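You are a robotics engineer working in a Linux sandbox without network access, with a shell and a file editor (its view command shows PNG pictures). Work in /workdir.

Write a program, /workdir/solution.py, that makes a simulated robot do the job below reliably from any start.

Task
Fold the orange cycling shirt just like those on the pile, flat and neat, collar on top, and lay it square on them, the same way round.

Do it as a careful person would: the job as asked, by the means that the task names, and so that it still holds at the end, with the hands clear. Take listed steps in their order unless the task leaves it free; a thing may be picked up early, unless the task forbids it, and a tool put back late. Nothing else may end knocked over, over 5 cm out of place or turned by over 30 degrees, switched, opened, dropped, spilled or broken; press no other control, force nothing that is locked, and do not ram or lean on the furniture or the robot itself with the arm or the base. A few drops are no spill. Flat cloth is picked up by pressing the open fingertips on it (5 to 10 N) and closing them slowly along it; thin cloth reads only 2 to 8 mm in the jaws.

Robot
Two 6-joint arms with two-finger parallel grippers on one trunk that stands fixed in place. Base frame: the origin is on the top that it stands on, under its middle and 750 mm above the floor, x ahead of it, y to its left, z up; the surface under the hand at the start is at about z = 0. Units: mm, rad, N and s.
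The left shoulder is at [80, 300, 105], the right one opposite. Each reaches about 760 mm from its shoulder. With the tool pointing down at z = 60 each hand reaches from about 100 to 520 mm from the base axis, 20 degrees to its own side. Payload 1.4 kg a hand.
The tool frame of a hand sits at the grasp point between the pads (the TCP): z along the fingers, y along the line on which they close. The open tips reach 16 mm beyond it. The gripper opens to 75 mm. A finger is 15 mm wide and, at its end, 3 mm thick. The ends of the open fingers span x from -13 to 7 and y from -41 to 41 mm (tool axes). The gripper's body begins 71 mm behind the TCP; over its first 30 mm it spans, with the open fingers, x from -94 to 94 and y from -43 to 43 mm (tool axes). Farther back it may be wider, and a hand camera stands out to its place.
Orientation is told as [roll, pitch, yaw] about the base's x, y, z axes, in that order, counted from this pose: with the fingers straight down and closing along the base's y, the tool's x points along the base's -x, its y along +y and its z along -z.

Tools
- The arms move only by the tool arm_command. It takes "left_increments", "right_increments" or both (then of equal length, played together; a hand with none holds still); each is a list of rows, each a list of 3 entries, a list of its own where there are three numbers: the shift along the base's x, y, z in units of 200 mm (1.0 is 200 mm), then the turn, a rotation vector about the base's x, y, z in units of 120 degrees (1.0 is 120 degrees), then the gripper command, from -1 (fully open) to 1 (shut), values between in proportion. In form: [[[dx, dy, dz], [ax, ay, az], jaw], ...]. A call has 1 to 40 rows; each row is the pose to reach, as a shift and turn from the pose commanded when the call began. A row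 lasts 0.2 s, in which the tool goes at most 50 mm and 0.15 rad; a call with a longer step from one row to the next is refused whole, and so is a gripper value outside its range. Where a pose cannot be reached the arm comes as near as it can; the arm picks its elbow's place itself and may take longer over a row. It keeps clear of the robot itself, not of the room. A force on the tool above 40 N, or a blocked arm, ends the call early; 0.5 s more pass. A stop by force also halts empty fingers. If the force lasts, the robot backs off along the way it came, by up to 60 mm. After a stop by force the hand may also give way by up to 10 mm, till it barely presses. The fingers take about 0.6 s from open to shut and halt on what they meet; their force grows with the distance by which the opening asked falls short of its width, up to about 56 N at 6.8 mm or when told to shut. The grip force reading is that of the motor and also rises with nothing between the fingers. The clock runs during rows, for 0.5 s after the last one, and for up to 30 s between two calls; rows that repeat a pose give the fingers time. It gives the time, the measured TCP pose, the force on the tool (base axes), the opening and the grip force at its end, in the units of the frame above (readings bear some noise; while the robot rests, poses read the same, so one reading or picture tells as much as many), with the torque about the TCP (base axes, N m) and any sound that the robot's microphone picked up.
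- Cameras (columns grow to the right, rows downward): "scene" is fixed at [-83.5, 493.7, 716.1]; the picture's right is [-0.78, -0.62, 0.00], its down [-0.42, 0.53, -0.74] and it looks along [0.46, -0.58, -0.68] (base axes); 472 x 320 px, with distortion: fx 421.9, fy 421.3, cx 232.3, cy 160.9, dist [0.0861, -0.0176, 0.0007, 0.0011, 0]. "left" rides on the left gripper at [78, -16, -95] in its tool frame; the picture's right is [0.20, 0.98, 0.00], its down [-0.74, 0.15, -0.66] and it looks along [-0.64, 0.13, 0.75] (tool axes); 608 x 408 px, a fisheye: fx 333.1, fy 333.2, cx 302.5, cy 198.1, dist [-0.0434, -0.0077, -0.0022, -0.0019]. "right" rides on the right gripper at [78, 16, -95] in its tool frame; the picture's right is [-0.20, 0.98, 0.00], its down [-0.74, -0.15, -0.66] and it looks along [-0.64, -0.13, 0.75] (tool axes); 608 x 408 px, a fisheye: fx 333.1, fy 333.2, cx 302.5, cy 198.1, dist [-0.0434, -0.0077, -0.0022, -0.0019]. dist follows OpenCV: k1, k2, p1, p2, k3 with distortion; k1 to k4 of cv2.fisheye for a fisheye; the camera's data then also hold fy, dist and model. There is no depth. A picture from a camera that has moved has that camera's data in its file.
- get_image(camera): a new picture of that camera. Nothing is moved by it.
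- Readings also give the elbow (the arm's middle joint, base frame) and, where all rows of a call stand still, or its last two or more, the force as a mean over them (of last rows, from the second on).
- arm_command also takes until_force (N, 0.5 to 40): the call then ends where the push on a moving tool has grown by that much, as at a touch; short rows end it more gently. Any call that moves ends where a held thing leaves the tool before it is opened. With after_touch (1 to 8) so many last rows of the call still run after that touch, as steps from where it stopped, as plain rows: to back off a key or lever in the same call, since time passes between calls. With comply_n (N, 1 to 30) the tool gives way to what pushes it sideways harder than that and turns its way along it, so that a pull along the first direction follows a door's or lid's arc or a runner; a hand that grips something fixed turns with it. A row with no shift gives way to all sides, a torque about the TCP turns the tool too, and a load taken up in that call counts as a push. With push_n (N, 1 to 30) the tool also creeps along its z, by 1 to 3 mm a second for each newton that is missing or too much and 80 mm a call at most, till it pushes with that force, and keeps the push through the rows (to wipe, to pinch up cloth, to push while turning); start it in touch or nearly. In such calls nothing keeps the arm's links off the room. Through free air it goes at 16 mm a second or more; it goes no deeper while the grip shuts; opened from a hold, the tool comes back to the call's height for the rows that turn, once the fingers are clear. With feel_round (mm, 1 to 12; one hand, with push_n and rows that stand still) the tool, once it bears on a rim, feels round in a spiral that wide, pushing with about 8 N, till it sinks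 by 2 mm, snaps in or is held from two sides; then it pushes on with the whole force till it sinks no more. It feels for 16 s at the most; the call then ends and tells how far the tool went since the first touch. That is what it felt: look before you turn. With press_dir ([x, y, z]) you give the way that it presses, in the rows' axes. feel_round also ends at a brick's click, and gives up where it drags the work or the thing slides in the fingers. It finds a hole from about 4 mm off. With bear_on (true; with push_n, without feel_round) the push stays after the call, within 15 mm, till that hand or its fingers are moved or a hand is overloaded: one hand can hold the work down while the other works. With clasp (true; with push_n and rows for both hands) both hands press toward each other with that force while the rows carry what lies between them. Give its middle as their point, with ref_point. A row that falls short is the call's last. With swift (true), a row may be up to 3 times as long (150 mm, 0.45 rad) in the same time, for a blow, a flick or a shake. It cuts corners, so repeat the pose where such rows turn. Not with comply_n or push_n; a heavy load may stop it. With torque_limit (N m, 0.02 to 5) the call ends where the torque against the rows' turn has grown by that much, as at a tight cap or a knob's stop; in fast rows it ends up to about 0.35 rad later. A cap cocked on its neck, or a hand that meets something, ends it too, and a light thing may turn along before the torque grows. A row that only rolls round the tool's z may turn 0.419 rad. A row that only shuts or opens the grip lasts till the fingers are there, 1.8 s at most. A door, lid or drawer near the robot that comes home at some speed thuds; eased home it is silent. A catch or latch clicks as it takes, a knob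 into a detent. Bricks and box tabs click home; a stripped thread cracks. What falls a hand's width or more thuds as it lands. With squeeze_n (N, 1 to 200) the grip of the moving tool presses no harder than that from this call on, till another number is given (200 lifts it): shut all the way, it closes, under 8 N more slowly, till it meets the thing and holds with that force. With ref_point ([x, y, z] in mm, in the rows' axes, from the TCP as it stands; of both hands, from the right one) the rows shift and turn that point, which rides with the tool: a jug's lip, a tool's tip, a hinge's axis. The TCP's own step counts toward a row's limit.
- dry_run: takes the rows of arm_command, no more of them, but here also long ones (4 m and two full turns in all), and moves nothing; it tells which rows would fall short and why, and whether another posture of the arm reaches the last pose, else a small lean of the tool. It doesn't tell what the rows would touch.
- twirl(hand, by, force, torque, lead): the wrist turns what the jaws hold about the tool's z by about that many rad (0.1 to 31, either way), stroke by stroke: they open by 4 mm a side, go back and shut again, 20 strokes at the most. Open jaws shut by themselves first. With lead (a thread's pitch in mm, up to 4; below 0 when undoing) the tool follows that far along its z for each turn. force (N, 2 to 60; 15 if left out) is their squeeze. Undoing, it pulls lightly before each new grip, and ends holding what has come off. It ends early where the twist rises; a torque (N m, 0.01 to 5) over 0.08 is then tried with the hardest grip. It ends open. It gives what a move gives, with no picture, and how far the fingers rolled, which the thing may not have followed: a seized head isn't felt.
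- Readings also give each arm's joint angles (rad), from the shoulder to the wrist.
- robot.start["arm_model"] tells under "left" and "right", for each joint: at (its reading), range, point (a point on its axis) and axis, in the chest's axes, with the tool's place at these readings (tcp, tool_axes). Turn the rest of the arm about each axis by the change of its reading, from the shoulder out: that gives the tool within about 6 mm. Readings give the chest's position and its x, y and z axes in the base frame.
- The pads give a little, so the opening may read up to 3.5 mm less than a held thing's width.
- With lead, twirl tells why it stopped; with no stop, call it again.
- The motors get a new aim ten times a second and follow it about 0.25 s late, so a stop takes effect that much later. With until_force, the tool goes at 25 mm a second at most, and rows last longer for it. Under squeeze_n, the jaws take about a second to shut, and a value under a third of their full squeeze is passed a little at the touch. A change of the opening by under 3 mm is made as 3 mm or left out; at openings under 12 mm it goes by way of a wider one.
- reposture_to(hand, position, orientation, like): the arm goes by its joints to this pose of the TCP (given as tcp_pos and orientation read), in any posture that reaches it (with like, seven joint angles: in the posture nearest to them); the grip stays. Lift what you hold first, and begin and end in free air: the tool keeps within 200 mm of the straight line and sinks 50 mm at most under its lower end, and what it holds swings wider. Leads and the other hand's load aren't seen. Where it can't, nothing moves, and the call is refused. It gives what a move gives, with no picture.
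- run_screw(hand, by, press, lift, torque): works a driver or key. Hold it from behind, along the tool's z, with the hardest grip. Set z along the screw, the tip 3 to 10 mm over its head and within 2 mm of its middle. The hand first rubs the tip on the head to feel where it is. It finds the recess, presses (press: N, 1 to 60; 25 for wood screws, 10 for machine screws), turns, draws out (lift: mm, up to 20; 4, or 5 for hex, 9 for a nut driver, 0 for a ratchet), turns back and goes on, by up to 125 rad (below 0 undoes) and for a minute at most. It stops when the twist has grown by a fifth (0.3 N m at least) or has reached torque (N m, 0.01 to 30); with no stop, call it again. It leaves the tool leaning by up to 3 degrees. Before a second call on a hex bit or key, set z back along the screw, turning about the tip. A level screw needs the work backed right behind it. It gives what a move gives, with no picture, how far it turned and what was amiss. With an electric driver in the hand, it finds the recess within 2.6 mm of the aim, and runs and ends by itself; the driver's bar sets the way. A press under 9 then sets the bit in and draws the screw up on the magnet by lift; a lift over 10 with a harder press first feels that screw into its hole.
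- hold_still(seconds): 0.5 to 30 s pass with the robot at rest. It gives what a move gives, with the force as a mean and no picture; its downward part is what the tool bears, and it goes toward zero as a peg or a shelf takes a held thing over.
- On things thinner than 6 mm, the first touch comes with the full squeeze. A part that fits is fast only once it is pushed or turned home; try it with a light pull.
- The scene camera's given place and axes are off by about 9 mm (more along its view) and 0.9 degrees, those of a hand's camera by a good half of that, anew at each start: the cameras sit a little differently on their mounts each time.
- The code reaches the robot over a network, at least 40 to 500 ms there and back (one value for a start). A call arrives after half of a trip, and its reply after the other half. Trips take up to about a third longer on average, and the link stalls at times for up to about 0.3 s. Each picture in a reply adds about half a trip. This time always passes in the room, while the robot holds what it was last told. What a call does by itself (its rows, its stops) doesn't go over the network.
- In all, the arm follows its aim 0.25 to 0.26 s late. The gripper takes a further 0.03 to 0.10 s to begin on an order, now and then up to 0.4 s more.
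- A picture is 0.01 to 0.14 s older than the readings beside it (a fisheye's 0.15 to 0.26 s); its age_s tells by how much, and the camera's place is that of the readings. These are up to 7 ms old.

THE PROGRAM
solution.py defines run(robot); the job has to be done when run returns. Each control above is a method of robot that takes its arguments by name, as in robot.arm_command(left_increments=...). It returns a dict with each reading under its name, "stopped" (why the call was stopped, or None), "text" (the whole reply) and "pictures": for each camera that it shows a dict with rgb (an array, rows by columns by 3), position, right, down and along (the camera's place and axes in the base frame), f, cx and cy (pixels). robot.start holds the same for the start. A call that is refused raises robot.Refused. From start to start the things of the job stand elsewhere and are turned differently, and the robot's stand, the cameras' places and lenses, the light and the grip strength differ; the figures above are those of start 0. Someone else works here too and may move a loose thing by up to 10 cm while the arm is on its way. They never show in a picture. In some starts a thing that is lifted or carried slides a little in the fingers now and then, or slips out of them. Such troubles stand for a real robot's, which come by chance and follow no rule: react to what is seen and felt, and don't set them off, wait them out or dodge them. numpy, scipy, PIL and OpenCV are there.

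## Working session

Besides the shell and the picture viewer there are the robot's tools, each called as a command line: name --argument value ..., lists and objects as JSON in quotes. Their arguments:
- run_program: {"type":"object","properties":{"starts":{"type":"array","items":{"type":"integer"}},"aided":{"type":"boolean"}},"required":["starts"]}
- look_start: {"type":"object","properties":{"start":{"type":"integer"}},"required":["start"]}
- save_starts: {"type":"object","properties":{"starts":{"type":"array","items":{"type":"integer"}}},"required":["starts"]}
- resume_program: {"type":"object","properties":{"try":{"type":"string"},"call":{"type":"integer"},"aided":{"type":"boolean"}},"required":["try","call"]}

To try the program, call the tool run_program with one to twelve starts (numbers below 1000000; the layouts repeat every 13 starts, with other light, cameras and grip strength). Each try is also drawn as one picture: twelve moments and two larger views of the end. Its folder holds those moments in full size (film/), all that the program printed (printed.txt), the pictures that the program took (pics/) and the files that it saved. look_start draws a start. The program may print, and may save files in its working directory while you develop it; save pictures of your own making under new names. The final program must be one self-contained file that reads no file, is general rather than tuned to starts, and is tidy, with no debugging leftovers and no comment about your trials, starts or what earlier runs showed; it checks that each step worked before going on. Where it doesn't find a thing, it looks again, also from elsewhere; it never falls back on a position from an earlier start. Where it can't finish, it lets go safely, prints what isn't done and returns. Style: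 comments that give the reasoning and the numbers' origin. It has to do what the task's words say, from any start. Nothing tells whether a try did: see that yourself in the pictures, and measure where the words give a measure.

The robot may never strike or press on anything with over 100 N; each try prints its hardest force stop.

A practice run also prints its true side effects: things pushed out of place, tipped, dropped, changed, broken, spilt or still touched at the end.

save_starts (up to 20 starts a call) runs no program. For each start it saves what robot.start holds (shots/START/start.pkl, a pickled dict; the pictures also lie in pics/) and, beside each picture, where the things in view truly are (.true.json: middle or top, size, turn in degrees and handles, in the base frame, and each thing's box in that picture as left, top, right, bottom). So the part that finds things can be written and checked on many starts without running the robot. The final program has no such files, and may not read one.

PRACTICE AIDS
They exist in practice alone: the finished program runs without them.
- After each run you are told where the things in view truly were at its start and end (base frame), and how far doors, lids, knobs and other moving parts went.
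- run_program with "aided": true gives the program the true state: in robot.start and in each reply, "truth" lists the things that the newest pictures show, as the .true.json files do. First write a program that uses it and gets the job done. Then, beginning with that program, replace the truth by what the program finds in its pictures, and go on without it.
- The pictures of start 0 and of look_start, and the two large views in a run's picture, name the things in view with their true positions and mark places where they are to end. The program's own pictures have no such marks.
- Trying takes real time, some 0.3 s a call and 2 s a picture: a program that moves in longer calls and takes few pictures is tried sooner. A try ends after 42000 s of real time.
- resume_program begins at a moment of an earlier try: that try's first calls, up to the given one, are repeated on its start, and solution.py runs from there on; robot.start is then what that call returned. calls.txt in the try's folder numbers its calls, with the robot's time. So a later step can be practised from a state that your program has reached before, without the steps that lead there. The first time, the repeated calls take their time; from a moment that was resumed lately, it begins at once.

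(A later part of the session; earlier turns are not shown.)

View /workdir/dev/m.png

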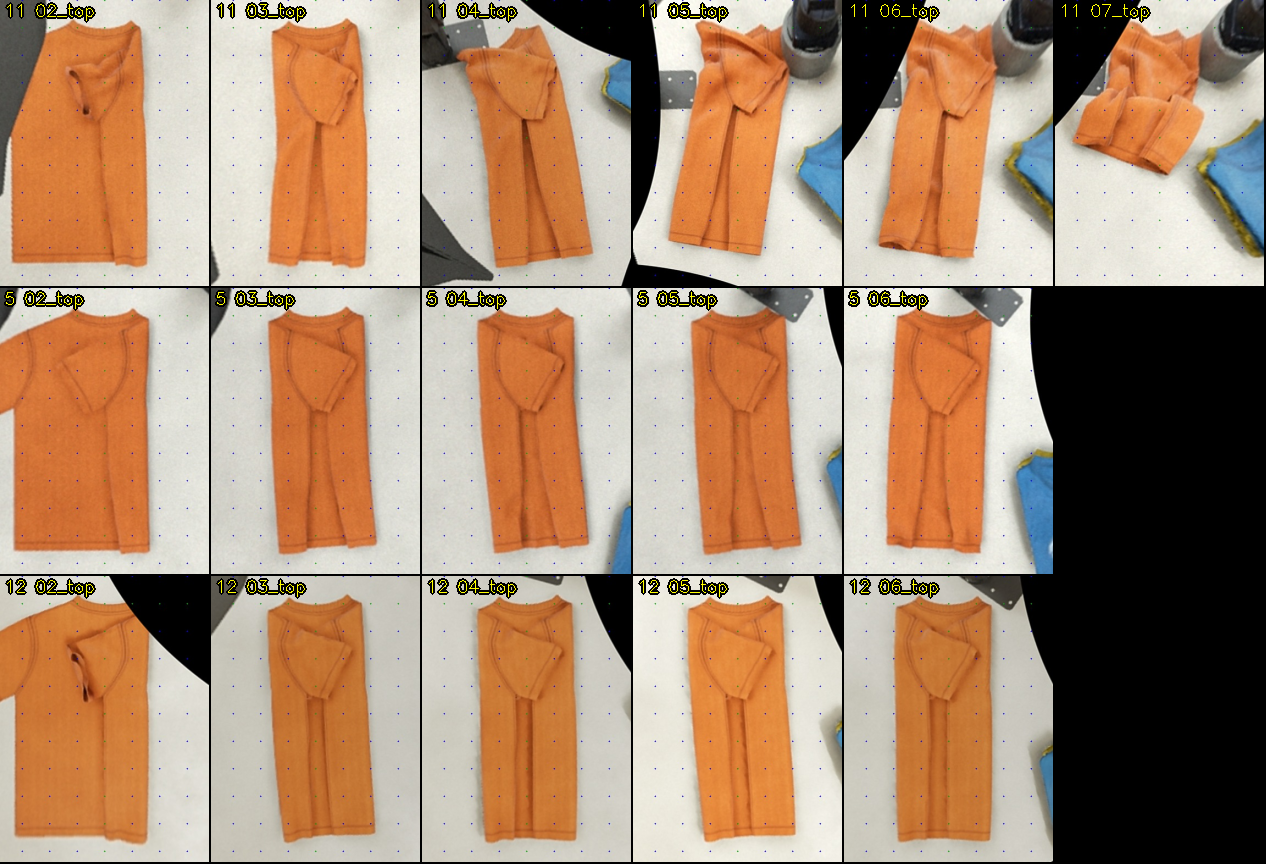

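```bash
cd /workdir; cat dev/fake.py dev/fk.sh; for s in 4 5 6 10 11 12 0 8; do echo "--- $s"; grep -E '^(CAL|WATCH|STEPS|GOAL|STRIP|PILE|PLAN lr|PACKET|MISFIT|LAYSTRAIN)' runs/017_start$s/log.txt | cut -c1-130 | head -40; done
```

```text
"""A stand-in robot: ideal arms, and flat drawings of ideal folds. Catches crashes and unreachable rows."""
import pickle,json,sys,time,os
os.makedirs('/tmp/fk',exist_ok=True); src=open('/workdir/solution.py').read()
exec(open('/workdir/dev/lib.py').read())
os.chdir('/tmp/fk')
class Fake:
    class Refused(Exception): pass
    def __init__(s,i,G):
        s.G=G
        s.start=pickle.load(open(f'/workdir/shots/{i}/start.pkl','rb'))
        s.start['truth']=t=json.load(open(f'/workdir/shots/{i}/pics/000_scene.true.json'))['things']
        c=np.array(t[0]['own_corners'])[:,:2]; n=np.array(t[0]['neck'][:2])
        s.frame=G['Frame'](n,G['bearing']((c[0]+c[1])/2-n)); s.pile=G['Frame'](t[1]['centre'][:2],np.radians(t[1]['yaw']-90))
        s.r={k:v for k,v in s.start.items() if k!='arm_model'}
        s.k={h:Kin(s.start,h) for h in('left','right')}
        s.c={h:[np.array(s.r[h+'_tcp_pos']),rpy(s.r[h+'_orientation'])] for h in s.k}
        s.q={h:s.k[h].q0.copy() for h in s.k}; s.pinches=0; s.cam={}
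        for h in s.k:
            p=s.start['pictures'][h]; R=s.c[h][1]; s.cam[h]=(cam_axes(p)@R,R.T@(p['position']-s.c[h][0]))
        for h in s.k: s.start['pictures'][h]=s.get_image(h)['pictures'][h]
    def arm_command(s,left_increments=None,right_increments=None,swift=False,push_n=None,**kw):
        s.r=dict(s.r); n=0; tr={}
        for h,rows in(('left',left_increments),('right',right_increments)):
            if not rows: continue
            assert len(rows)<=40; n=len(rows)
            p0,Q0=s.c[h]; pl,Ql=p0,Q0
            for d,a,j in rows:
                p=p0+200*np.array(d); Q=rotv(np.array(a)*2*np.pi/3)@Q0; m=3 if swift else 1
                assert np.linalg.norm(p-pl)<=50*m and np.linalg.norm(logr(Q@Ql.T))<=.15*m,('step',p-pl,logr(Q@Ql.T))
                assert -1<=j<=1
                q,e=s.k[h].ik(p,Q,s.q[h],margin=0)
                if e>1: print('   !!! unreachable',h,np.round(p),round(e,1),np.round(q,2))
                if swift and p[2]<30: print('   !!! low swift',h,np.round(p))
                s.q[h]=q; pl,Ql=p,Q; tr.setdefault(h,[]).append(q)
            
            s.c[h]=[p,Q]
            s.r[h+'_tcp_pos']=list(p); s.r[h+'_orientation']=list(Rot.from_matrix(Q@R0).as_euler('xyz'))
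            s.r[h+'_joint angles']=list(np.insert(s.q[h],2,0)); s.r[h+'_finger_gap']=max(2.5,(1-j)*37.5)
            s.r[h+'_wrist_force']=[0,0,6.0 if push_n else 0]; s.r['stopped']=None
        if '_S' in s.G and s.G['_S']['job']:
            J=s.G['_S']['job'].arms; gl=(np.zeros(3),0,np.zeros(3))
            for i in range(n):
                sp=[a.misfit(tr[a.hand][i] if a.hand in tr else s.q[a.hand],gl,0)[1] for a in J]
                g=(np.linalg.norm(sp[0][:,None]-sp[1],axis=-1)-J[0].RADII[:,None]-J[0].RADII).min()
                if g<18: print('   !!! arms close',round(g),s.G['_S']['job'].stage,i,n,swift)
        s.r['time']+=.2*n+.8+(1 if push_n else 0)
        return s.r
    def dry_run(s,**k): return {'text':'x'}
    def hold_still(s,seconds): return s.r
    def get_image(s,camera):
        s.r['time']+=.4; G=s.G
        pic=dict(s.start['pictures'][camera])
        if camera!='scene':
            p,R=s.c[camera]; A=s.cam[camera][0]@R.T
            pic.update(position=p+R@s.cam[camera][1],right=A[0],down=A[1],along=A[2])
            im=np.full((408,608,3),50,np.uint8)
            def draw(fr,poly,z,col):
                P=fr.world(G['along_line'](np.vstack([poly,poly[:1]]),5))
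                cv2.fillPoly(im,[np.round(project0(pic,np.c_[P,np.full(len(P),z)])*8).astype(np.int32)],col,cv2.LINE_AA,3)
            yy,xx=np.mgrid[:408,:608]; d=G['unproject'](pic,np.c_[xx.ravel(),yy.ravel()][::1].astype(float))@A if not hasattr(s,'ray'+camera) else getattr(s,'ray'+camera)@A
            setattr(s,'ray'+camera,d@A.T); X=pic['position'][:2]+d[:,:2]*(-pic['position'][2]/np.minimum(d[:,2:],-.01))
            ok=(X[:,0]<545)&(X[:,0]>-100) if s.frame.origin[1]>-200 else (X.sum(1)<600)&(X[:,0]-X[:,1]<1100)
            for b in ((0,0),(60,300),(60,-300)): ok&=np.hypot(*(X-b).T)>(45 if b[1]==0 else 70)
            im[ok.reshape(408,608)]=215
            cut=G['Shirt'].CUT; k=s.pinches
            def half(sl,co,L=433): return cut if not sl else np.vstack([cut[:5],[(5,92)]+([(L,80)] if co else [(300,97),(433,100)])])
            def both(a,b): return np.vstack([a[::-1],b[1:]*[1,-1]])
            pk=both(half(1,1,208),half(1,1,208))
            job=G['_S']['job'] if '_S' in G else None
            draw(job.pile.frame if job and job.table else s.pile,pk-[96,0],32,(60,130,200))
            log=open('log.txt').read() if os.path.exists('log.txt') else ''
            fr=job.frame if job and job.frame and 'fold_sleeve' in log else s.frame
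            k=log.count('GAP fold_sleeve'); c=0; k=min(k,2) if k!=1 or True else k
            if job and job.packet: draw(job.packet.frame,pk-[96,0],job.packet.height+9,(235,120,50))
            else: draw(fr,both(half(k>0,c>0),half(k>1,c>1)),3,(235,120,50))
            pic['rgb']=im
        return {'pictures':{camera:pic},'truth':s.start['truth'],'stopped':None,'text':'taken'}
for i in map(int,sys.argv[1:]):
    os.system('rm -f /tmp/fk/*'); G={}; exec(compile(src,'solution.py','exec'),G)
    t=time.process_time(); f=Fake(i,G); G['run'](f)
    L=open('log.txt').read().split('\n') if os.path.exists('log.txt') else []
    print('start',i,'sim %.0f cpu %.1f'%(f.r['time'],time.process_time()-t),' '.join(l[5:].replace(' ','') if l.startswith('PLAN') else l for l in L if l.startswith(('PLAN ','GOAL','STEPS','STRIP','TRAILED','LAYSTRAIN'))))
#!/bin/sh
# usage: fk.sh a b ... : runs the stand-in robot on these starts, two at a time; logs in /tmp/fk_N
for s in "$@"; do echo $s; done | xargs -P2 -I{} sh -c 'sed "s#/tmp/fk#/tmp/fk_{}#g" /workdir/dev/fake.py > /tmp/fake_{}.py; OMP_NUM_THREADS=1 OPENBLAS_NUM_THREADS=1 python3 /tmp/fake_{}.py {} 2>&1 | uniq -w 22 | tail -12'
--- 4
CAL [ 296. -394.] 49.8 [434. 166.] 0.5 [array([ 0.4,  0.4, -1.2, -0.1, -1.2, -1.5]), array([-1. , -0.1,  0.8,  0.9, -0.7,  0.8])]
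PILE [291. 125.] 40.3 220.0 176.0 42.0
WATCH right [ 287. -385.] 47.9 0.92
WATCH right [ 295. -393.] 49.2 1.0
STEPS 327.34 118.55
GOAL [310.  78.   0.  20.] [ 318.7  -406.39] 69.24
WATCH right [ 301. -404.] 69.7 0.83
STEPS 192.11 80.18
GOAL [120. 350.   0. -35.] [ 135.18 -275.44] 34.69
WATCH right [ 142. -277.] 33.1 1.0
STEPS 47.48 47.48
STRIP [ 146.29 -283.67] 33.12 [413.86   1.24] -0.0 69.99 100 [0, -49]
PLAN lr 14.3
PILE [287. 124.] 40.8 220.0 176.0 42.0
PACKET right [ 306. -190.] 40.3 225.0 175.0
LAYSTRAIN [83.38]
GOAL [ 260. -180.] 220.0 5.97
LAYSTRAIN [83.38]
PACKET right [ 274. -182.] 203.8 226.0 173.0
PLAN lr 17.2
PACKET right [ 282. -177.] 202.0 223.0 174.0
PLAN lr 16.8
PACKET left [285. 137.] 60.5 235.0 166.0
MISFIT [27. 61. -2. 10.] [-2.  3. 21.  6. 26. 35.] [ 6.29 11.24] 0.34
--- 5
CAL [ 270. -407.] 44.4 [432. 165.] 0.39 [array([ 0.8,  1.1, -0.6, -2.9, -1.6, -1.2]), array([-0.3, -0.6, -0. ,  0.8,  1.6, -0.5])]
PILE [287. 109.] 47.9 217.0 175.0 42.0
WATCH right [ 259. -395.] 42.7 0.9
WATCH right [ 259. -390.] 38.1 0.79
STEPS 354.67 96.9
GOAL [310.  78.   0.  25.] [ 285.45 -411.89] 63.11
WATCH right [ 283. -408.] 61.4 0.79
STEPS 180.87 57.23
GOAL [120. 350. -20. -30.] [ 137.93 -297.2 ] 31.36
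WATCH right [ 144. -297.] 31.8 0.81
STEPS 24.11 24.11
STRIP [ 143.58 -296.26] 33.86 [412.36   9.69] 0.06 70.57 90 [0, -41]
PLAN lr 11.8
WATCH right [ 143. -291.] 38.4 0.81
STRIP [ 148.21 -296.11] 34.64 [412.22   7.63] 0.04 68.03 90 [0, -37]
PLAN lr 11.7
PILE [281. 108.] 48.6 217.0 175.0 42.0
PACKET right [ 293. -183.] 31.7 229.0 177.0
LAYSTRAIN [36.91]
GOAL [ 410. -130.] 195.0 30.51
LAYSTRAIN [36.91]
PACKET right [ 420. -123.] 200.3 231.0 176.0
PLAN lr 15.2
PACKET left [285. 114.] 50.1 240.0 188.0
MISFIT [ 1. -5. 19. 17.] [-11.  -7.  -4.  -2.  14.   1.] [7.41 0.56] 0.03
--- 6
CAL [ 296. -370.] 29.3 [435. 166.] 0.48 [array([ 0.4,  1. , -1.4, -1.5, -1.7,  1.4]), array([-0.2, -0. ,  1.1, -1.3,  1.4, -3.7])]
PILE [283. 105.] 46.8 220.0 176.0 42.0
WATCH right [ 290. -357.] 28.5 0.94
WATCH right [ 300. -373.] 29.4 0.81
STEPS 570.93 137.48
GOAL [ 120.  350. -140.  -30.] [ 120.58 -232.04] -0.57
WATCH right [ 121. -226.] 0.1 0.98
STEPS 380.7 97.06
GOAL [310.  78.   0.  30.] [ 131.36 -264.57] 30.1
WATCH right [ 131. -252.] 21.2 0.76
STEPS 121.54 93.35
GOAL [310.  78.   0.  10.] [ 137.47 -264.61] 31.18
WATCH right [ 135. -258.] 29.3 0.74
STEPS 70.86 70.86
STRIP [ 136.26 -261.93] 31.53 [417.2   19.45] 0.09 69.04 90 [0, -46]
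PLAN lr 12.9
PILE [276. 108.] 47.4 220.0 176.0 42.0
PACKET right [ 291. -170.] 33.8 217.0 180.0
LAYSTRAIN [73.05]
GOAL [ 250. -200.] 220.0 22.85
LAYSTRAIN [73.05]
PACKET right [ 261. -188.] 226.3 220.0 176.0
PLAN lr 16.9
PACKET left [301.  57.] 105.4 299.0 155.0
MISFIT [  3.  45. -19. -40.] [-118.  -65.  -17.    8.   13.  -65.] [-20.32 -52.81] 1.01
--- 10
CAL [ 280. -408.] 36.6 [434. 166.] 0.49 [array([ 2.5,  0. , -1.6, -2.3,  1.5,  0.7]), array([-1.6,  0.2,  0.6,  2.3,  0.2, -0. ])]
PILE [279. 141.] 47.7 220.0 178.0 42.0
WATCH right [ 275. -398.] 35.2 0.88
WATCH right [ 286. -408.] 35.9 1.0
STEPS 510.23 115.78
GOAL [310.  78.   0.  35.] [ 323.22 -436.44] 70.91
WATCH right [ 309. -436.] 68.1 0.74
STEPS 199.38 74.33
GOAL [120. 350.   0. -35.] [ 146.11 -302.86] 33.12
WATCH right [ 150. -297.] 34.2 0.83
STEPS 40.88 40.88
STRIP [ 152.31 -299.55] 32.95 [413.55  10.37] 0.05 71.9 90 [0, -53]
PLAN lr 14.3
PILE [277. 137.] 47.9 220.0 178.0 42.0
PACKET right [ 314. -213.] 39.0 228.0 179.0
LAYSTRAIN [98.16]
GOAL [ 270. -170.] 220.0 10.3
LAYSTRAIN [98.16]
PACKET right [ 283. -165.] 226.1 228.0 177.0
PLAN lr 18.8
PACKET left [295. 166.] 60.6 234.0 197.0
MISFIT [44. 32. 27. 36.] [ -8. -18.   0.  -6.   9.  28.] [33.3   5.96] 0.22
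--- 11
CAL [ 281. -373.] 40.4 [435. 166.] 0.53 [array([-1.4,  0.7,  1.5,  1.7, -0.2, -0.9]), array([ 1.1, -0.4,  0.6, -1. , -1.1, -3.6])]
PILE [244. 110.] 41.6 220.0 177.0 42.0
WATCH right [ 268. -354.] 38.7 0.7
WATCH right [ 283. -373.] 40.2 0.84
STEPS 368.98 85.01
GOAL [ 120.  350. -160.  -45.] [  52.82 -164.97] -4.81
WATCH right [  67. -127.] -12.0 0.5
STEPS 279.83 105.39
GOAL [ 120.  350. -140.   -5.] [-61.18 -62.04] -17.03
WATCH right [ -48. -123.] 0.7 0.4
STEPS 102.99 102.99
STRIP [-48.49 -99.74] -8.35 [420.52  -4.15] -0.01 68.27 10 [0, 0]
PLAN lr 49.7
WATCH right [ -43. -116.] -0.3 0.41
STRIP [-46.35 -98.45] -8.54 [421.97   2.29] 0.01 68.77 10 [0, 0]
PLAN lr 62.0
WATCH right [ -35. -116.] 7.8 0.19
STRIP [-37.19 -91.46] -10.63 [407.92 135.78] 0.38 -386.35 10 [0, -8]
PLAN lr 236.9
--- 12
CAL [ 295. -399.] 51.4 [431. 165.] 0.46 [array([-1.3,  0. ,  0.4,  2.2, -2.6,  1.5]), array([-0.3, -0.7,  0.4,  0.2, -1. ,  2.4])]
PILE [280. 124.] 46.4 219.0 175.0 42.0
WATCH right [ 285. -395.] 49.8 0.76
WATCH right [ 280. -387.] 44.7 0.79
STEPS 306.75 100.69
GOAL [120. 350. -60. -30.] [ 139.05 -259.19] 14.73
WATCH right [ 146. -257.] 16.0 1.0
STEPS 192.2 64.14
GOAL [310.  78.   0.  15.] [ 153.96 -275.46] 31.03
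WATCH right [ 151. -268.] 27.1 0.81
STEPS 55.51 55.16
GOAL [120. 350. -20.   5.] [ 148.9  -304.23] 32.13
WATCH right [ 152. -303.] 35.7 1.0
STEPS 25.44 25.44
STRIP [ 157.41 -312.11] 35.7 [411.87   1.89] -0.0 67.06 90 [0, -48]
PLAN lr 13.3
PILE [281. 123.] 46.9 219.0 175.0 42.0
PACKET right [ 310. -211.] 37.9 233.0 179.0
LAYSTRAIN [47.34]
GOAL [440. -80.] 210.0 27.32
LAYSTRAIN [47.34]
PACKET right [449. -96.] 203.2 235.0 178.0
PLAN lr 15.7
PACKET left [285. 126.] 49.3 245.0 199.0
MISFIT [ 2. -7. 17. 18.] [-19. -15.  -7.   4.  17.   5.] [ 4.54 -0.88] 0.04
--- 0
CAL [87.  8.] -5.3 [435. 166.] 0.31 [array([-0.1,  0.1,  0.4, -1.9, -0.1,  0.8]), array([ 0. , -0.1, -0.3, -1.2, -0.6,  0.3])]
PILE [348. 449.] 334.1 220.0 177.0 42.0
WATCH left [89. 28.] -7.7 0.84
WATCH right [97. 48.] -16.0 0.81
STEPS 113.22 33.53
GOAL [120. 350. -40.  10.] [45.83 -4.68] -6.01
WATCH right [54. 10.] -0.9 0.76
STEPS 5.0 5.0
STRIP [59.56  1.56] -4.07 [409.83  -1.85] -0.01 72.29 100 [0, 0]
PLAN lr 21.9
PILE [347. 449.] 334.1 220.0 177.0 42.0
PACKET left [231. -16.] -6.5 220.0 181.0
LAYSTRAIN [489.]
GOAL [ 250. -170.] 215.0 33.85
LAYSTRAIN [489.]
STEPS 489.0 39.2
GOAL [  3. 390.   1.] [247.97  74.52] -3.56
PILE [277.  97.] 360.0 220.0 177.0 42.0
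LAYSTRAIN [12.86]
PACKET right [ 255. -164.] 224.9 221.0 177.0
PLAN lr 13.9
PACKET left [297.  60.] 313.3 295.0 132.0
MISFIT [ 38.  38.   1. -55.] [  -5.  -48. -130.   -1.  -10.  -79.] [ 20.2  -37.18] -0.82
STEPS 399.82 38.12
GOAL [  1. 360.  -1.] [340.67 449.41] -20.59
PACKET left [319. 421.] 297.3 288.0 143.0
STEPS 55.03 19.68
GOAL [ 0. 40. -3.] [347.21 449.28] -22.78
PACKET left [345. 412.] 289.0 274.0 143.0
--- 8
CAL [ 87. -36.] 6.1 [435. 166.] 0.32 [array([-1. , -0.6,  0.4,  0.5, -1. ,  2. ]), array([ 1.1,  0.1, -0.2, -1. ,  1.9,  1.1])]
PILE [334. 399.] 356.0 220.0 180.0 42.0
WATCH left [ 83. -23.] 4.9 1.0
WATCH right [ 86. -38.] 11.8 0.83
STEPS 42.07 28.49
GOAL [310.  78.   0. -10.] [ 84.39 -24.63] 1.78
WATCH right [ 85. -27.] 2.1 0.83
STEPS 3.43 3.43
STRIP [ 85.06 -20.44] -2.91 [4.1628e+02 3.9000e-01] -0.0 66.29 50 [14, 0]
PLAN lr 26.1
PILE [334. 402.] 357.5 220.0 180.0 42.0
PACKET left [234. -16.] -6.8 230.0 181.0
LAYSTRAIN [373.13]
GOAL [ 400. -170.] 180.0 41.84
LAYSTRAIN [373.13]
STEPS 373.13 20.0
GOAL [  3. 300.   0.] [321.59 102.67] -2.46
PILE [323. 102.] 3.0 220.0 180.0 42.0
LAYSTRAIN [0.]
PACKET right [ 402. -175.] 174.1 227.0 181.0
PLAN lr 34.0
PACKET left [324. 113.] -0.3 237.0 191.0
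MISFIT [-3.  4.  9.  5.] [10.  1.  8. 23. 20.  8.] [ 1.8  10.22] -0.06
STEPS 308.76 45.38
GOAL [  1. 120.  -1.] [323.85 222.34] -3.89
PACKET left [332. 224.] -12.0 237.0 189.0
STEPS 197.87 33.14
GOAL [  1. 180.   1.] [339.68 393.81] 1.62
PACKET left [341. 415.] -5.5 237.0 191.0
```

```bash
cd /workdir; python3 - <<'E'
import json,numpy as np
t=json.load(open('shots/5/pics/000_scene.true.json'))
print(json.dumps(t)[:2500])
for i in range(13):
    t=json.load(open(f'shots/{i}/pics/000_scene.true.json'))['things']
    b=[x for x in t if 'blue' in x['name']]; y=[x for x in t if 'yellow' in x['name']]
    if b and y:
        b,y=b[0],y[0]; a=np.radians(b['yaw']-90); d=np.array(y['centre'][:2])-b['centre'][:2]
        print(i,np.round([d@[np.cos(a),np.sin(a)],d@[-np.sin(a),np.cos(a)]],1),round(y['yaw']-b['yaw'],1),b['size'])
E
```

```text
{"time_s": 0.0, "things": [{"name": "orange cycling shirt", "centre": [410.0, -261.0, 2.0], "corners": [[510.0, -519.0, 3.0], [691.0, -211.0, 2.0], [453.0, 22.0, 2.0], [149.0, -166.0, 3.0]], "top_z": 8.0, "own_corners": [[453.0, 22.0, 2.0], [691.0, -211.0, 2.0], [510.0, -519.0, 3.0], [149.0, -166.0, 3.0]], "lies_open": 1.0, "neck": [268.0, -405.0, 2.0], "box": [67, 171, 367, 324]}, {"name": "folded blue shirt", "centre": [271.0, 107.0, 31.0], "size": [189.0, 229.0, 21.0], "yaw": 139.0, "tilt": 0, "foot_top_z": [21.0, 42.0], "box": [253, 115, 359, 165]}, {"name": "folded yellow shirt", "centre": [258.0, 101.0, 10.0], "size": [189.0, 229.0, 21.0], "yaw": 136.0, "tilt": 0, "foot_top_z": [-2.0, 22.0], "box": [251, 130, 353, 171]}]}
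0 [-6.7  4.4] -3.0 [189.0, 229.0, 21.0]
1 [-13.9   1.7] -2.0 [189.0, 229.0, 21.0]
2 [-8.6 11. ] -3.0 [189.0, 229.0, 21.0]
3 [-5.9  4.9] -3.0 [189.0, 229.0, 21.0]
4 [-11.   11.8] -2.0 [189.0, 229.0, 21.0]
5 [-13.1   5.9] -3.0 [189.0, 229.0, 21.0]
6 [-11.1   7.5] -2.0 [189.0, 229.0, 21.0]
7 [-7.   3.4] -2.0 [189.0, 229.0, 21.0]
8 [-10.8  11.3] -3.0 [189.0, 229.0, 21.0]
9 [-11.1  12.1] -2.0 [189.0, 229.0, 21.0]
10 [-13.1   5.9] -3.0 [189.0, 229.0, 21.0]
11 [-9.9 13.2] -3.0 [189.0, 229.0, 21.0]
12 [-10.1   9.7] -2.0 [189.0, 229.0, 21.0]
```

View /workdir/runs/017_start12/film.png

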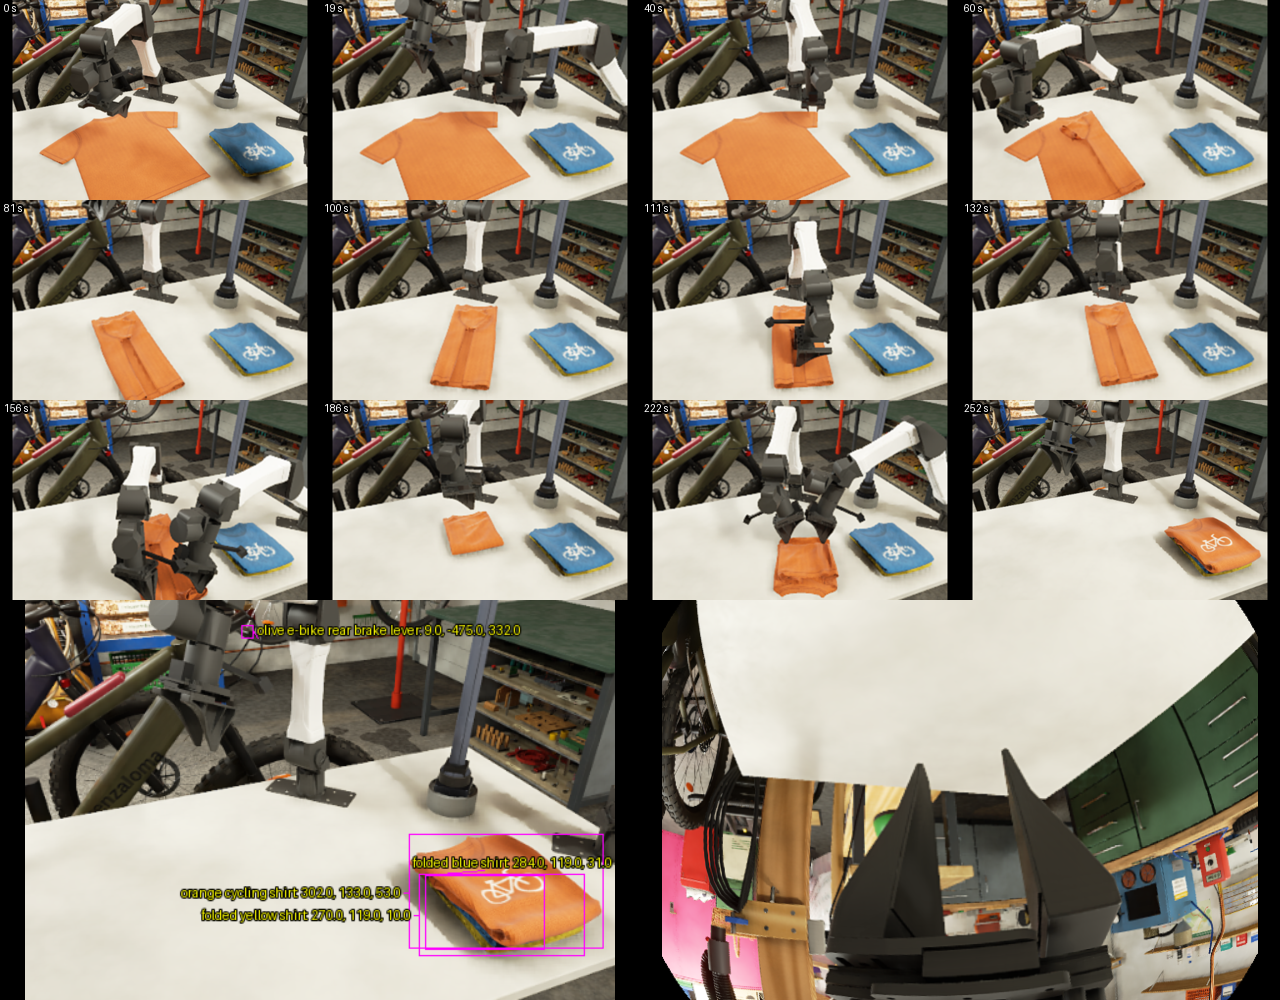

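```bash
cd /workdir; grep -n "aim_at(tip" old/src16/d_job.py old/src15/d_job.py; for r in 016 017; do for s in 0 1 2 3 7 8 9; do f=runs/${r}_start$s/log.txt; [ -f $f ] || continue; echo "--- $r $s"; grep -v PLANDETAIL $f | awk '/== push_pile/{c=0;p=1} p&&/^ t=/{c++; if(c==2||c==3)print} /^GOAL/&&p{print} /^== lay/{p=0} /^PILE|^PACKET/{if(p)print}' | cut -c1-210; done; done
```

```text
old/src16/d_job.py:502:            way.append(aim_at(tip, 8, bearing(ahead) + np.pi / 2, 0.4 * ahead))
--- 016 0
GOAL [  3. 360.   2.] [314.09  98.51] 15.3
 t=140.4 l n=3 tip [390. 568. 130.] err [-2. -2. -8.] lean 10 hd 155 F [ 0.3 -0.9 -0.9] gap 73.9 q [-0.7  0.6  0.9  1.4  1.6  0.4] sw  
 t=141.5 l n=2 tip [392. 571.  84.] err [0. 1. 2.] lean 3 hd 156 F [-2.9 -3.  -2. ] gap 73.9 q [-0.7  0.8  0.9  1.5  1.6  0.4]   
PILE [323.  95.] 23.0 220.0 177.0 42.0
PACKET right [ 393. -176.] 170.8 240.0 184.0
GOAL [  1. 120.  -3.] [297.12 211.07] 2.4
 t=201.1 r n=7 tip [360. -35. 139.] err [ 3. -4.  2.] lean 21 hd -157 F [-4.7 -3.6 -3.5] gap 74.2 q [ 0.7  0.5  1.1  1.5  1.2 -1.3] sw  
 t=202.2 r n=2 tip [364. -31.  88.] err [ 7. -1.  5.] lean 21 hd -157 F [2.3 1.5 1.9] gap 74.2 q [ 0.7  0.5  1.3  1.2  1.2 -1.3]   
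PACKET left [307. 212.] -4.0 252.0 193.0
GOAL [  1. 240.  -1.] [346.95 451.63] -16.69
 t=217.4 l n=2 tip [294.  88.  88.] err [1. 1. 5.] lean 16 hd -5 F [-3.7  2.7 -0.4] gap 74.3 q [ 0.9  0.5  1.4  1.5  1.8 -0.7]   
 t=222.5 l n=22 tip [322. 353.  18.] err [ 8. -6. 10.] lean 22 hd -17 F [ 0.8 -5.3  6. ] gap 74.2 q [ 0.2 -0.   2.4  0.8  2.  -1.7]   
PACKET left [397. 437.] -39.9 252.0 194.0
GOAL [ 2. 60.  4.] [347.04 471.8 ] -25.06
 t=232.7 l n=2 tip [531. 367.  89.] err [1. 1. 6.] lean 11 hd 48 F [-4.5  0.1  0. ] gap 74.2 q [-0.1  0.8  0.7  1.4  1.5 -0.8]   
 t=236.0 l n=12 tip [472. 437.   0.] err [ 5. -6. -7.] lean 9 hd 62 F [-2.4 -1.9 -1.1] gap 74.2 q [-0.2  1.   0.8  1.4  1.7 -0.7]   
PACKET left [348. 467.] -31.2 250.0 194.0
--- 016 1
GOAL [  3. 120.  -1.] [309.98 378.34] 3.8
 t=147.0 l n=5 tip [277. 628. 134.] err [ 0.  4. -4.] lean 8 hd -167 F [-2.2 -4.  -2.7] gap 74.2 q [-1.1  0.5  1.1  1.5  1.5  0.7] sw  
 t=148.3 l n=2 tip [277. 629.  82.] err [ 0.  4. -1.] lean 6 hd -166 F [2.2 4.4 2.1] gap 74.2 q [-1.1  0.7  1.1  1.5  1.5  0.7]   
PILE [313. 378.] 8.5 221.0 177.0 42.0
GOAL [  3. 300.  -1.] [312.32  79.25] -8.65
 t=160.6 l n=2 tip [298. 508.  84.] err [-1.  2.  1.] lean 19 hd -170 F [-1.7 -2.6 -0.2] gap 73.9 q [-0.9  0.5  1.4  1.5  1.3  0.8]   
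 t=166.8 l n=27 tip [332. 181.   3.] err [-1.  5. -6.] lean 22 hd 171 F [-0.7  0.8 -0.2] gap 73.9 q [0.1 0.2 2.1 0.8 1.2 1.5]   
PILE [318.  85.] 356.3 221.0 177.0 42.0
PACKET right [ 393. -167.] 195.3 237.0 172.0
--- 016 2
GOAL [  3. 330.  -3.] [339.09 168.73] -24.92
 t=165.1 l n=6 tip [265. 603. 138.] err [-2. -1.  0.] lean 15 hd -145 F [-1.1 -2.6 -1.6] gap 74.4 q [-1.2  0.4  1.3  1.4  1.3  1. ] sw  
 t=166.5 l n=2 tip [266. 602.  85.] err [-1. -2.  2.] lean 16 hd -145 F [-0.2 -2.2  0.1] gap 74.4 q [-1.2  0.6  1.3  1.5  1.3  1. ]   
PILE [339. 174.] 340.1 220.0 177.0 42.0
PACKET right [ 404. -177.] 170.8 231.0 176.0
GOAL [  1. 300.   3.] [309.11 462.59] 31.68
 t=294.1 l n=2 tip [310.  46.  88.] err [-1. -0.  5.] lean 17 hd -23 F [-2.7  1.6 -0.7] gap 74.4 q [ 1.   0.5  1.3  1.5  1.8 -0.9]   
 t=300.6 l n=27 tip [380. 384.   4.] err [ 3. -3. -4.] lean 21 hd 32 F [ 4.1 -1.8 -0.6] gap 74.4 q [ 0.   0.6  1.7  1.1  1.9 -1. ]   
PACKET left [308. 469.] 389.6 240.0 197.0
--- 016 3
GOAL [ 0. 40.  0.] [335.21 450.84] -26.86
 t=140.7 l n=4 tip [166. 539. 142.] err [-0.  3.  4.] lean 21 hd 63 F [0.  0.4 1.5] gap 73.5 q [-1.3 -0.1  1.7  1.5  1.2 -1.7] sw  
 t=141.8 l n=2 tip [166. 537.  88.] err [-0.  1.  5.] lean 22 hd 63 F [-0.3  0.3  1.3] gap 73.5 q [-1.3 -0.   1.9  1.3  1.2 -1.7]   
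PILE [340. 449.] 335.0 219.0 177.0 42.0
GOAL [  3. 360.   2.] [313.63  97.63] 16.3
 t=154.1 l n=2 tip [382. 573.  88.] err [-2.  3.  5.] lean 3 hd 157 F [-3.9 -5.3 -1.5] gap 73.8 q [-0.7  0.7  0.9  1.5  1.6  0.4]   
 t=161.3 l n=32 tip [274. 191.   8.] err [-1.  2. -0.] lean 21 hd -164 F [ 0.3  1.4 -0.2] gap 73.8 q [ 0.  -0.2  2.6  0.7  1.2  1.9]   
PILE [323.  96.] 20.2 219.0 177.0 42.0
PACKET right [ 399. -181.] 164.7 215.0 183.0
--- 016 8
GOAL [  3. 300.   0.] [321.57 102.47] -2.51
 t=124.9 l n=5 tip [339. 533. 136.] err [-1.  2. -2.] lean 9 hd 180 F [-1.6 -1.1 -1.5] gap 74.2 q [-0.8  0.4  1.2  1.4  1.4  0.7] sw  
 t=126.0 l n=2 tip [340. 530.  87.] err [-0.  0.  4.] lean 11 hd 180 F [-1.4 -2.2 -0.6] gap 74.2 q [-0.8  0.6  1.2  1.5  1.4  0.7]   
PILE [320. 104.] 2.6 220.0 177.0 42.0
PACKET right [ 402. -173.] 176.1 231.0 176.0
GOAL [  1. 120.  -1.] [321.86 223.45] -4.27
 t=222.9 r n=6 tip [318. -26. 141.] err [-2. -1.  3.] lean 22 hd -178 F [-3.8 -2.4 -1.3] gap 73.4 q [ 0.8  0.3  1.4  1.2  1.3 -0.8] sw  
 t=223.9 r n=2 tip [319. -26.  86.] err [-1. -0.  3.] lean 22 hd -178 F [2.  2.9 1.2] gap 73.4 q [ 0.8  0.3  1.6  1.   1.3 -0.8]   
PACKET left [322. 229.] -10.2 234.0 208.0
GOAL [  1. 180.   1.] [345.62 412.39] 0.93
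 t=238.9 l n=2 tip [317. 106.  88.] err [-0.  0.  5.] lean 19 hd -10 F [-2.5  2.5 -0.4] gap 74.3 q [ 0.9  0.5  1.4  1.5  1.8 -0.8]   
 t=243.9 l n=22 tip [352. 309.   5.] err [-1. -5. -3.] lean 21 hd 1 F [ 2.1 -2.4 -0.8] gap 74.3 q [ 0.3  0.3  2.   0.9  1.9 -1.2]   
PACKET left [336. 430.] -4.3 229.0 207.0
GOAL [ 3. 40.  0.] [343.76 394.57] -3.53
 t=252.5 l n=2 tip [353. 562.  87.] err [-1. -0.  4.] lean 6 hd 180 F [-1.6 -1.7 -1. ] gap 73.9 q [-0.8  0.6  1.1  1.4  1.5  0.7]   
 t=255.5 l n=12 tip [348. 500.   5.] err [-2.  7. -3.] lean 20 hd 176 F [2.6 4.9 0.7] gap 73.9 q [-0.8  0.7  1.3  1.3  1.3  0.7]   
PACKET left [339. 407.] -1.8 231.0 206.0
--- 016 9
GOAL [  3. 330.   0.] [312.52  79.59] -1.59
 t=134.7 l n=5 tip [321. 537. 139.] err [-5. -2.  1.] lean 9 hd -180 F [-1.  -2.6 -1.7] gap 74.0 q [-0.9  0.4  1.3  1.4  1.4  0.7] sw  
 t=135.9 l n=2 tip [324. 539.  88.] err [-2. -0.  5.] lean 10 hd -179 F [-0.2 -0.3  0.1] gap 74.0 q [-0.9  0.6  1.2  1.5  1.4  0.7]   
PILE [310.  79.] 3.7 220.0 180.0 42.0
PACKET right [ 398. -176.] 185.6 236.0 190.0
--- 017 0
GOAL [  3. 390.   1.] [247.97  74.52] -3.56
 t=144.2 l n=3 tip [398. 572. 119.] err [  1.   4. -11.] lean 9 hd 156 F [-1.8 -1.6 -2.5] gap 74.2 q [-0.7  0.7  0.9  1.4  1.6  0.4] sw  
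 t=145.3 l n=2 tip [397. 571.  80.] err [-0.  3.  6.] lean 4 hd 156 F [-0.8 -0.8  0.3] gap 74.2 q [-0.7  0.8  0.8  1.5  1.6  0.4]   
PILE [277.  97.] 360.0 220.0 177.0 42.0
PACKET right [ 255. -164.] 224.9 221.0 177.0
GOAL [  1. 360.  -1.] [340.67 449.41] -20.59
 t=200.8 l n=2 tip [273. -32.  77.] err [ 2. -1.  2.] lean 5 hd -3 F [-2.8  5.5 -2.6] gap 74.2 q [ 1.1  0.7  1.   1.5  1.6 -0.5]   
 t=207.9 l n=32 tip [313. 357.   8.] err [12. -3.  7.] lean 28 hd -21 F [ 2.  -2.8  2.1] gap 74.2 q [ 0.3 -0.1  2.5  0.6  2.  -1.7]   
PACKET left [319. 421.] 297.3 288.0 143.0
GOAL [ 0. 40. -3.] [347.21 449.28] -22.78
 t=217.4 l n=2 tip [170. 522.  76.] err [0. 1. 2.] lean 26 hd 74 F [0.4 0.  2. ] gap 74.0 q [-1.3 -0.1  2.1  1.2  1.1 -1.6]   
 t=220.5 l n=12 tip [227. 517.   3.] err [-16.   4.   4.] lean 23 hd 69 F [-4.6 -1.   2.4] gap 73.9 q [-1.   0.1  2.2  0.8  1.2 -1.4]   
PACKET left [345. 412.] 289.0 274.0 143.0
--- 017 1
GOAL [  3. 390.  -1.] [290.66 109.95] -11.8
 t=141.9 l n=5 tip [274. 625. 130.] err [-3.  0.  0.] lean 9 hd -166 F [ 0.  -1.1 -2. ] gap 74.2 q [-1.1  0.5  1.1  1.5  1.4  0.7] sw  
 t=143.1 l n=2 tip [275. 626.  78.] err [-2.  1.  3.] lean 8 hd -165 F [0.5 2.2 1.1] gap 74.2 q [-1.1  0.7  1.1  1.5  1.4  0.7]   
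PILE [299. 108.] 354.0 221.0 177.0 42.0
PACKET right [ 266. -167.] 220.5 227.0 173.0
GOAL [  1. 100.   0.] [309.46 207.56] -6.03
 t=205.7 r n=6 tip [288. -17. 135.] err [3. 2. 5.] lean 27 hd 174 F [-0.3 -0.7 -0.1] gap 73.9 q [ 0.8  0.1  1.7  1.   1.3 -0.6] sw  
 t=206.9 r n=2 tip [288. -18.  80.] err [2. 1. 5.] lean 27 hd 174 F [0.8 0.3 2.1] gap 73.9 q [ 0.8  0.1  1.9  0.8  1.3 -0.6]   
PACKET left [329. 176.] 351.4 202.0 140.0
GOAL [  1. 180.   2.] [318.24 353.57] 8.3
 t=222.8 l n=2 tip [295.  46.  83.] err [-1. -1.  7.] lean 17 hd -16 F [ 0.9 -0.7  1.5] gap 73.9 q [ 1.   0.6  1.3  1.5  1.8 -0.8]   
 t=228.0 l n=22 tip [344. 250.   4.] err [-0. -8.  4.] lean 26 hd 8 F [ 2.8 -5.5  5.3] gap 73.9 q [ 0.5  0.5  1.8  1.1  1.9 -0.9]   
PACKET left [339. 366.] 371.4 200.0 146.0
GOAL [  1. 150.   0.] [302.79 507.5 ] 7.72
 t=239.1 l n=2 tip [341. 229.  77.] err [ 1. -3.  2.] lean 26 hd 8 F [ 0.5 -1.   1.8] gap 74.2 q [ 0.6  0.4  1.6  1.4  1.9 -0.8]   
 t=242.5 l n=17 tip [329. 324.   4.] err [ 15. -84.   5.] lean 27 hd 7 F [-0.4  0.7 -0.1] gap 74.2 q [ 0.3  0.3  2.1  1.   2.  -1.1]  stopped in row 14 (left hand): the force on the tool passed its limit at 40 
PACKET left [320. 499.] 372.1 199.0 148.0
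--- 017 2
GOAL [  3. 360.  -3.] [325.77 142.53] -29.93
 t=160.0 l n=6 tip [265. 603. 130.] err [-2. -0.  0.] lean 18 hd -144 F [-1.2 -1.9 -1. ] gap 74.0 q [-1.2  0.4  1.3  1.4  1.3  1. ] sw  
 t=161.4 l n=2 tip [265. 602.  77.] err [-1. -2.  3.] lean 20 hd -144 F [-1.9 -4.9 -1.3] gap 74.0 q [-1.2  0.6  1.3  1.4  1.3  1. ]   
PILE [325. 144.] 335.6 220.0 177.0 42.0
PACKET right [ 254. -162.] 214.8 224.0 172.0
GOAL [ 1. 60.  1.] [348.49 199.24] -21.01
 t=233.0 l n=2 tip [277.  24.  79.] err [-0.  0.  4.] lean 20 hd -28 F [-2.   3.9 -0.9] gap 73.6 q [ 1.1  0.6  1.3  1.5  1.9 -0.9]   
 t=236.4 l n=12 tip [306.  73.   6.] err [-12. -31.   7.] lean 24 hd -22 F [-0.3  0.4 -0.2] gap 73.6 q [ 1.   0.6  1.6  1.2  1.9 -0.9]  stopped in row 12 (left hand): the force on the tool passed its limit at 4
PACKET left [335. 180.] 336.6 218.0 173.0
GOAL [  1. 330.   3.] [310.13 492.13] 33.18
 t=248.4 l n=2 tip [301.  53.  79.] err [-0.  1.  3.] lean 23 hd -26 F [-2.5  4.4 -0.8] gap 73.6 q [ 1.1  0.6  1.4  1.5  1.9 -0.9]   
 t=255.8 l n=32 tip [380. 416.   4.] err [ 1. -3.  4.] lean 27 hd 33 F [-2.3 -0.8  1.3] gap 73.6 q [-0.   0.6  1.6  1.2  2.  -1. ]   
PACKET left [305. 496.] 391.3 218.0 174.0
--- 017 3
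GOAL [  0. 120.   0.] [406.52 414.8 ] -26.88
 t=136.5 l n=8 tip [165. 539. 132.] err [-1.  2.  2.] lean 26 hd -117 F [-0.3  0.3  0.8] gap 73.5 q [-1.6  0.1  1.8  1.5  1.2  1. ] sw  
 t=137.6 l n=2 tip [166. 538.  78.] err [-0.  1.  3.] lean 26 hd -117 F [ 0.1 -2.9  0.2] gap 73.5 q [-1.6  0.2  1.9  1.3  1.2  1.1]   
PILE [421. 408.] 336.5 219.0 177.0 42.0
GOAL [  3. 270.   0.] [313.91 160.43] -23.47
 t=149.2 l n=2 tip [470. 528.  78.] err [-2.  1.  3.] lean 9 hd 161 F [2.9 1.5 1.2] gap 73.8 q [-0.5  0.8  0.8  1.4  1.6  0.7]   
 t=152.5 l n=25 tip [444. 451.   5.] err [ 89. 197.   5.] lean 14 hd 158 F [1.7 0.1 0.7] gap 73.8 q [-0.5  0.9  1.   1.4  1.4  0.7]  stopped in row 14 (left hand): the force on the tool passed its limit at 40 N
PILE [339. 180.] 340.7 219.0 177.0 42.0
PACKET right [ 256. -175.] 215.1 221.0 177.0
GOAL [  1. 270.   1.] [392.47 443.41] -3.82
 t=208.2 l n=2 tip [300.  56.  78.] err [-2. -1.  3.] lean 22 hd -22 F [-2.2  4.3 -0.8] gap 74.4 q [ 1.   0.6  1.3  1.5  1.9 -0.9]   
 t=214.4 l n=27 tip [403. 338.   8.] err [11. -6.  8.] lean 28 hd -4 F [ 1.5 -3.6  4. ] gap 74.4 q [ 0.2  0.4  1.9  0.8  2.1 -1.4]   
PACKET left [406. 415.] 333.0 293.0 137.0
GOAL [  1. 150.  -2.] [357.46 594.62] -5.41
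 t=223.6 l n=2 tip [377. 320.  80.] err [-3.  3.  5.] lean 26 hd -168 F [-2.   0.9 -1.1] gap 73.5 q [0.1 0.2 1.7 1.4 2.  1.9]   
 t=227.8 l n=17 tip [347. 444.   8.] err [ 10. -51.  10.] lean 16 hd 173 F [  0.4 -11.6  12.4] gap 73.2 q [-0.5  0.1  2.1  0.7  1.7  1. ]   
PACKET left [381. 546.] 316.0 274.0 143.0
GOAL [  3. 120.  -3.] [319.27 472.08] -25.75
 t=235.6 l n=2 tip [378. 712.  78.] err [-2. -1.  3.] lean 22 hd 173 F [1.9 2.  0.9] gap 74.1 q [-0.9  0.8  0.8  1.2  1.7  0.5]   
 t=239.8 l n=17 tip [388. 584.   4.] err [ 9. 30.  5.] lean 4 hd 156 F [4.2 9.1 5.1] gap 74.1 q [-0.8  0.9  0.9  1.4  1.5  0.4]   
PACKET left [355. 455.] 301.5 287.0 140.0
GOAL [ 3. 40. -3.] [321.   466.06] -26.59
 t=247.5 l n=2 tip [399. 613.  78.] err [ 3. -4.  3.] lean 8 hd 163 F [4.5 4.1 1.6] gap 74.4 q [-0.8  0.8  0.8  1.4  1.6  0.5]   
 t=250.7 l n=12 tip [386. 571.   5.] err [ 4. 23.  4.] lean 6 hd 156 F [2.1 7.5 4.8] gap 74.7 q [-0.7  0.9  0.9  1.4  1.5  0.4]   
PACKET left [352. 450.] 300.6 284.0 141.0
--- 017 7
GOAL [ 0. 60.  1.] [328.96 472.55] -18.18
 t=121.0 l n=8 tip [129. 544. 131.] err [-1.  1.  1.] lean 25 hd -112 F [-0.1 -0.4  0.5] gap 74.1 q [-1.7  0.1  1.8  1.5  1.2  1. ] sw  
 t=122.0 l n=2 tip [129. 543.  79.] err [-1. -0.  4.] lean 26 hd -112 F [-0.3  0.5  1.5] gap 74.1 q [-1.7  0.2  1.9  1.3  1.2  1. ]   
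PILE [334. 468.] 345.5 221.0 178.0 42.0
GOAL [  3. 390.   1.] [311.56  81.5 ] 7.81
 t=131.9 l n=2 tip [359. 595.  79.] err [-2.  0.  4.] lean 3 hd 169 F [-5.2 -5.  -1.1] gap 73.8 q [-0.8  0.7  0.9  1.4  1.5  0.5]   
 t=135.3 l n=32 tip [332. 498.   2.] err [ 45. 324.  -3.] lean 23 hd 170 F [-0.5 -0.9 -1. ] gap 73.8 q [-0.8  0.8  1.3  1.4  1.3  0.5]  stopped in row 14 (left hand): the force on the tool passed its limit at 4
PILE [321. 111.] 11.8 221.0 178.0 42.0
PACKET right [ 247. -171.] 214.5 223.0 178.0
GOAL [ 2. 40.  0.] [282.03 102.31] 11.81
 t=182.6 l n=2 tip [470. 143.  80.] err [1. 1. 4.] lean 4 hd 105 F [-7.8  2.9 -2.9] gap 74.2 q [0.3 0.8 0.8 1.4 1.6 0.6]   
 t=185.6 l n=12 tip [408. 132.  -1.] err [ 8.  4. -0.] lean 17 hd 104 F [ 8.5 -0.7  3.7] gap 74.2 q [0.3 0.9 1.  1.4 1.4 0.5]   
PACKET left [320.  65.] -37.3 311.0 158.0
GOAL [  1. 390.  -1.] [274.53 486.49] -6.56
 t=193.1 l n=2 tip [334. -25.  78.] err [-0.  1.  3.] lean 3 hd 14 F [-0.2  0.8 -0.9] gap 73.8 q [ 0.9  0.8  0.9  1.4  1.6 -0.4]   
 t=200.2 l n=32 tip [272. 388.   7.] err [13. -1.  7.] lean 27 hd -7 F [ 2.8 -3.1  3.8] gap 73.8 q [ 0.2 -0.1  2.5  0.7  2.  -1.5]   
PACKET left [266. 471.] -49.9 284.0 159.0
GOAL [ 2. 60. -3.] [200.07 509.96] -7.07
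 t=209.2 l n=2 tip [412. 499.  81.] err [1. 1. 6.] lean 2 hd 91 F [-4.5 -2.3 -0.8] gap 74.5 q [-0.5  0.7  1.   1.5  1.6 -0.4]   
 t=212.2 l n=12 tip [326. 478.   1.] err [8. 1. 2.] lean 25 hd 83 F [6.7 1.2 3.4] gap 74.5 q [-0.4  0.8  1.4  1.4  1.8 -0.5]   
PACKET left [216. 474.] -57.8 281.0 155.0
GOAL [ 0. 60. -3.] [273.58 502.03] -14.97
 t=220.6 l n=2 tip [ 65. 544.  78.] err [-0.  2.  3.] lean 26 hd 85 F [0.4 1.1 2.4] gap 74.2 q [-1.7 -0.   2.   1.3  1.1 -1.8]   
 t=223.6 l n=12 tip [149. 552.   4.] err [-12.   2.   5.] lean 23 hd 75 F [-2.  -0.5  1.6] gap 74.2 q [-1.4  0.1  2.2  0.9  1.2 -1.6]   
PACKET left [260. 469.] -66.8 273.0 156.0
--- 017 8
GOAL [  3. 300.   0.] [321.59 102.67] -2.46
 t=137.4 l n=5 tip [339. 529. 130.] err [-1. -3. -0.] lean 11 hd -180 F [-2.7 -2.7 -0.7] gap 74.2 q [-0.9  0.4  1.2  1.4  1.4  0.7] sw  
 t=138.7 l n=2 tip [340. 530.  78.] err [-0. -2.  2.] lean 13 hd -179 F [-2.6 -3.6 -0.8] gap 74.2 q [-0.9  0.6  1.2  1.4  1.4  0.7]   
PILE [323. 102.] 3.0 220.0 180.0 42.0
PACKET right [ 402. -175.] 174.1 227.0 181.0
GOAL [  1. 120.  -1.] [323.85 222.34] -3.89
 t=192.7 r n=6 tip [322. -33. 132.] err [-2. -4.  2.] lean 26 hd -177 F [-1.5 -0.2 -1.6] gap 73.6 q [ 0.7  0.2  1.5  1.1  1.2 -0.9] sw  
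 t=193.7 r n=2 tip [325. -29.  80.] err [ 1. -2.  6.] lean 27 hd -177 F [1.5 1.1 2. ] gap 73.6 q [ 0.7  0.2  1.7  0.9  1.2 -0.9]   
PACKET left [332. 224.] -12.0 237.0 189.0
GOAL [  1. 180.   1.] [339.68 393.81] 1.62
 t=207.9 l n=2 tip [317.  86.  79.] err [1. 0. 4.] lean 20 hd -12 F [-1.5  1.2  0.2] gap 73.9 q [ 0.9  0.5  1.4  1.5  1.8 -0.8]   
 t=212.9 l n=22 tip [348. 294.   4.] err [-1. -1.  4.] lean 28 hd 1 F [ 2.4 -3.1  2.6] gap 73.9 q [ 0.4  0.4  2.   1.   2.  -1.1]   
PACKET left [341. 415.] -5.5 237.0 191.0
```

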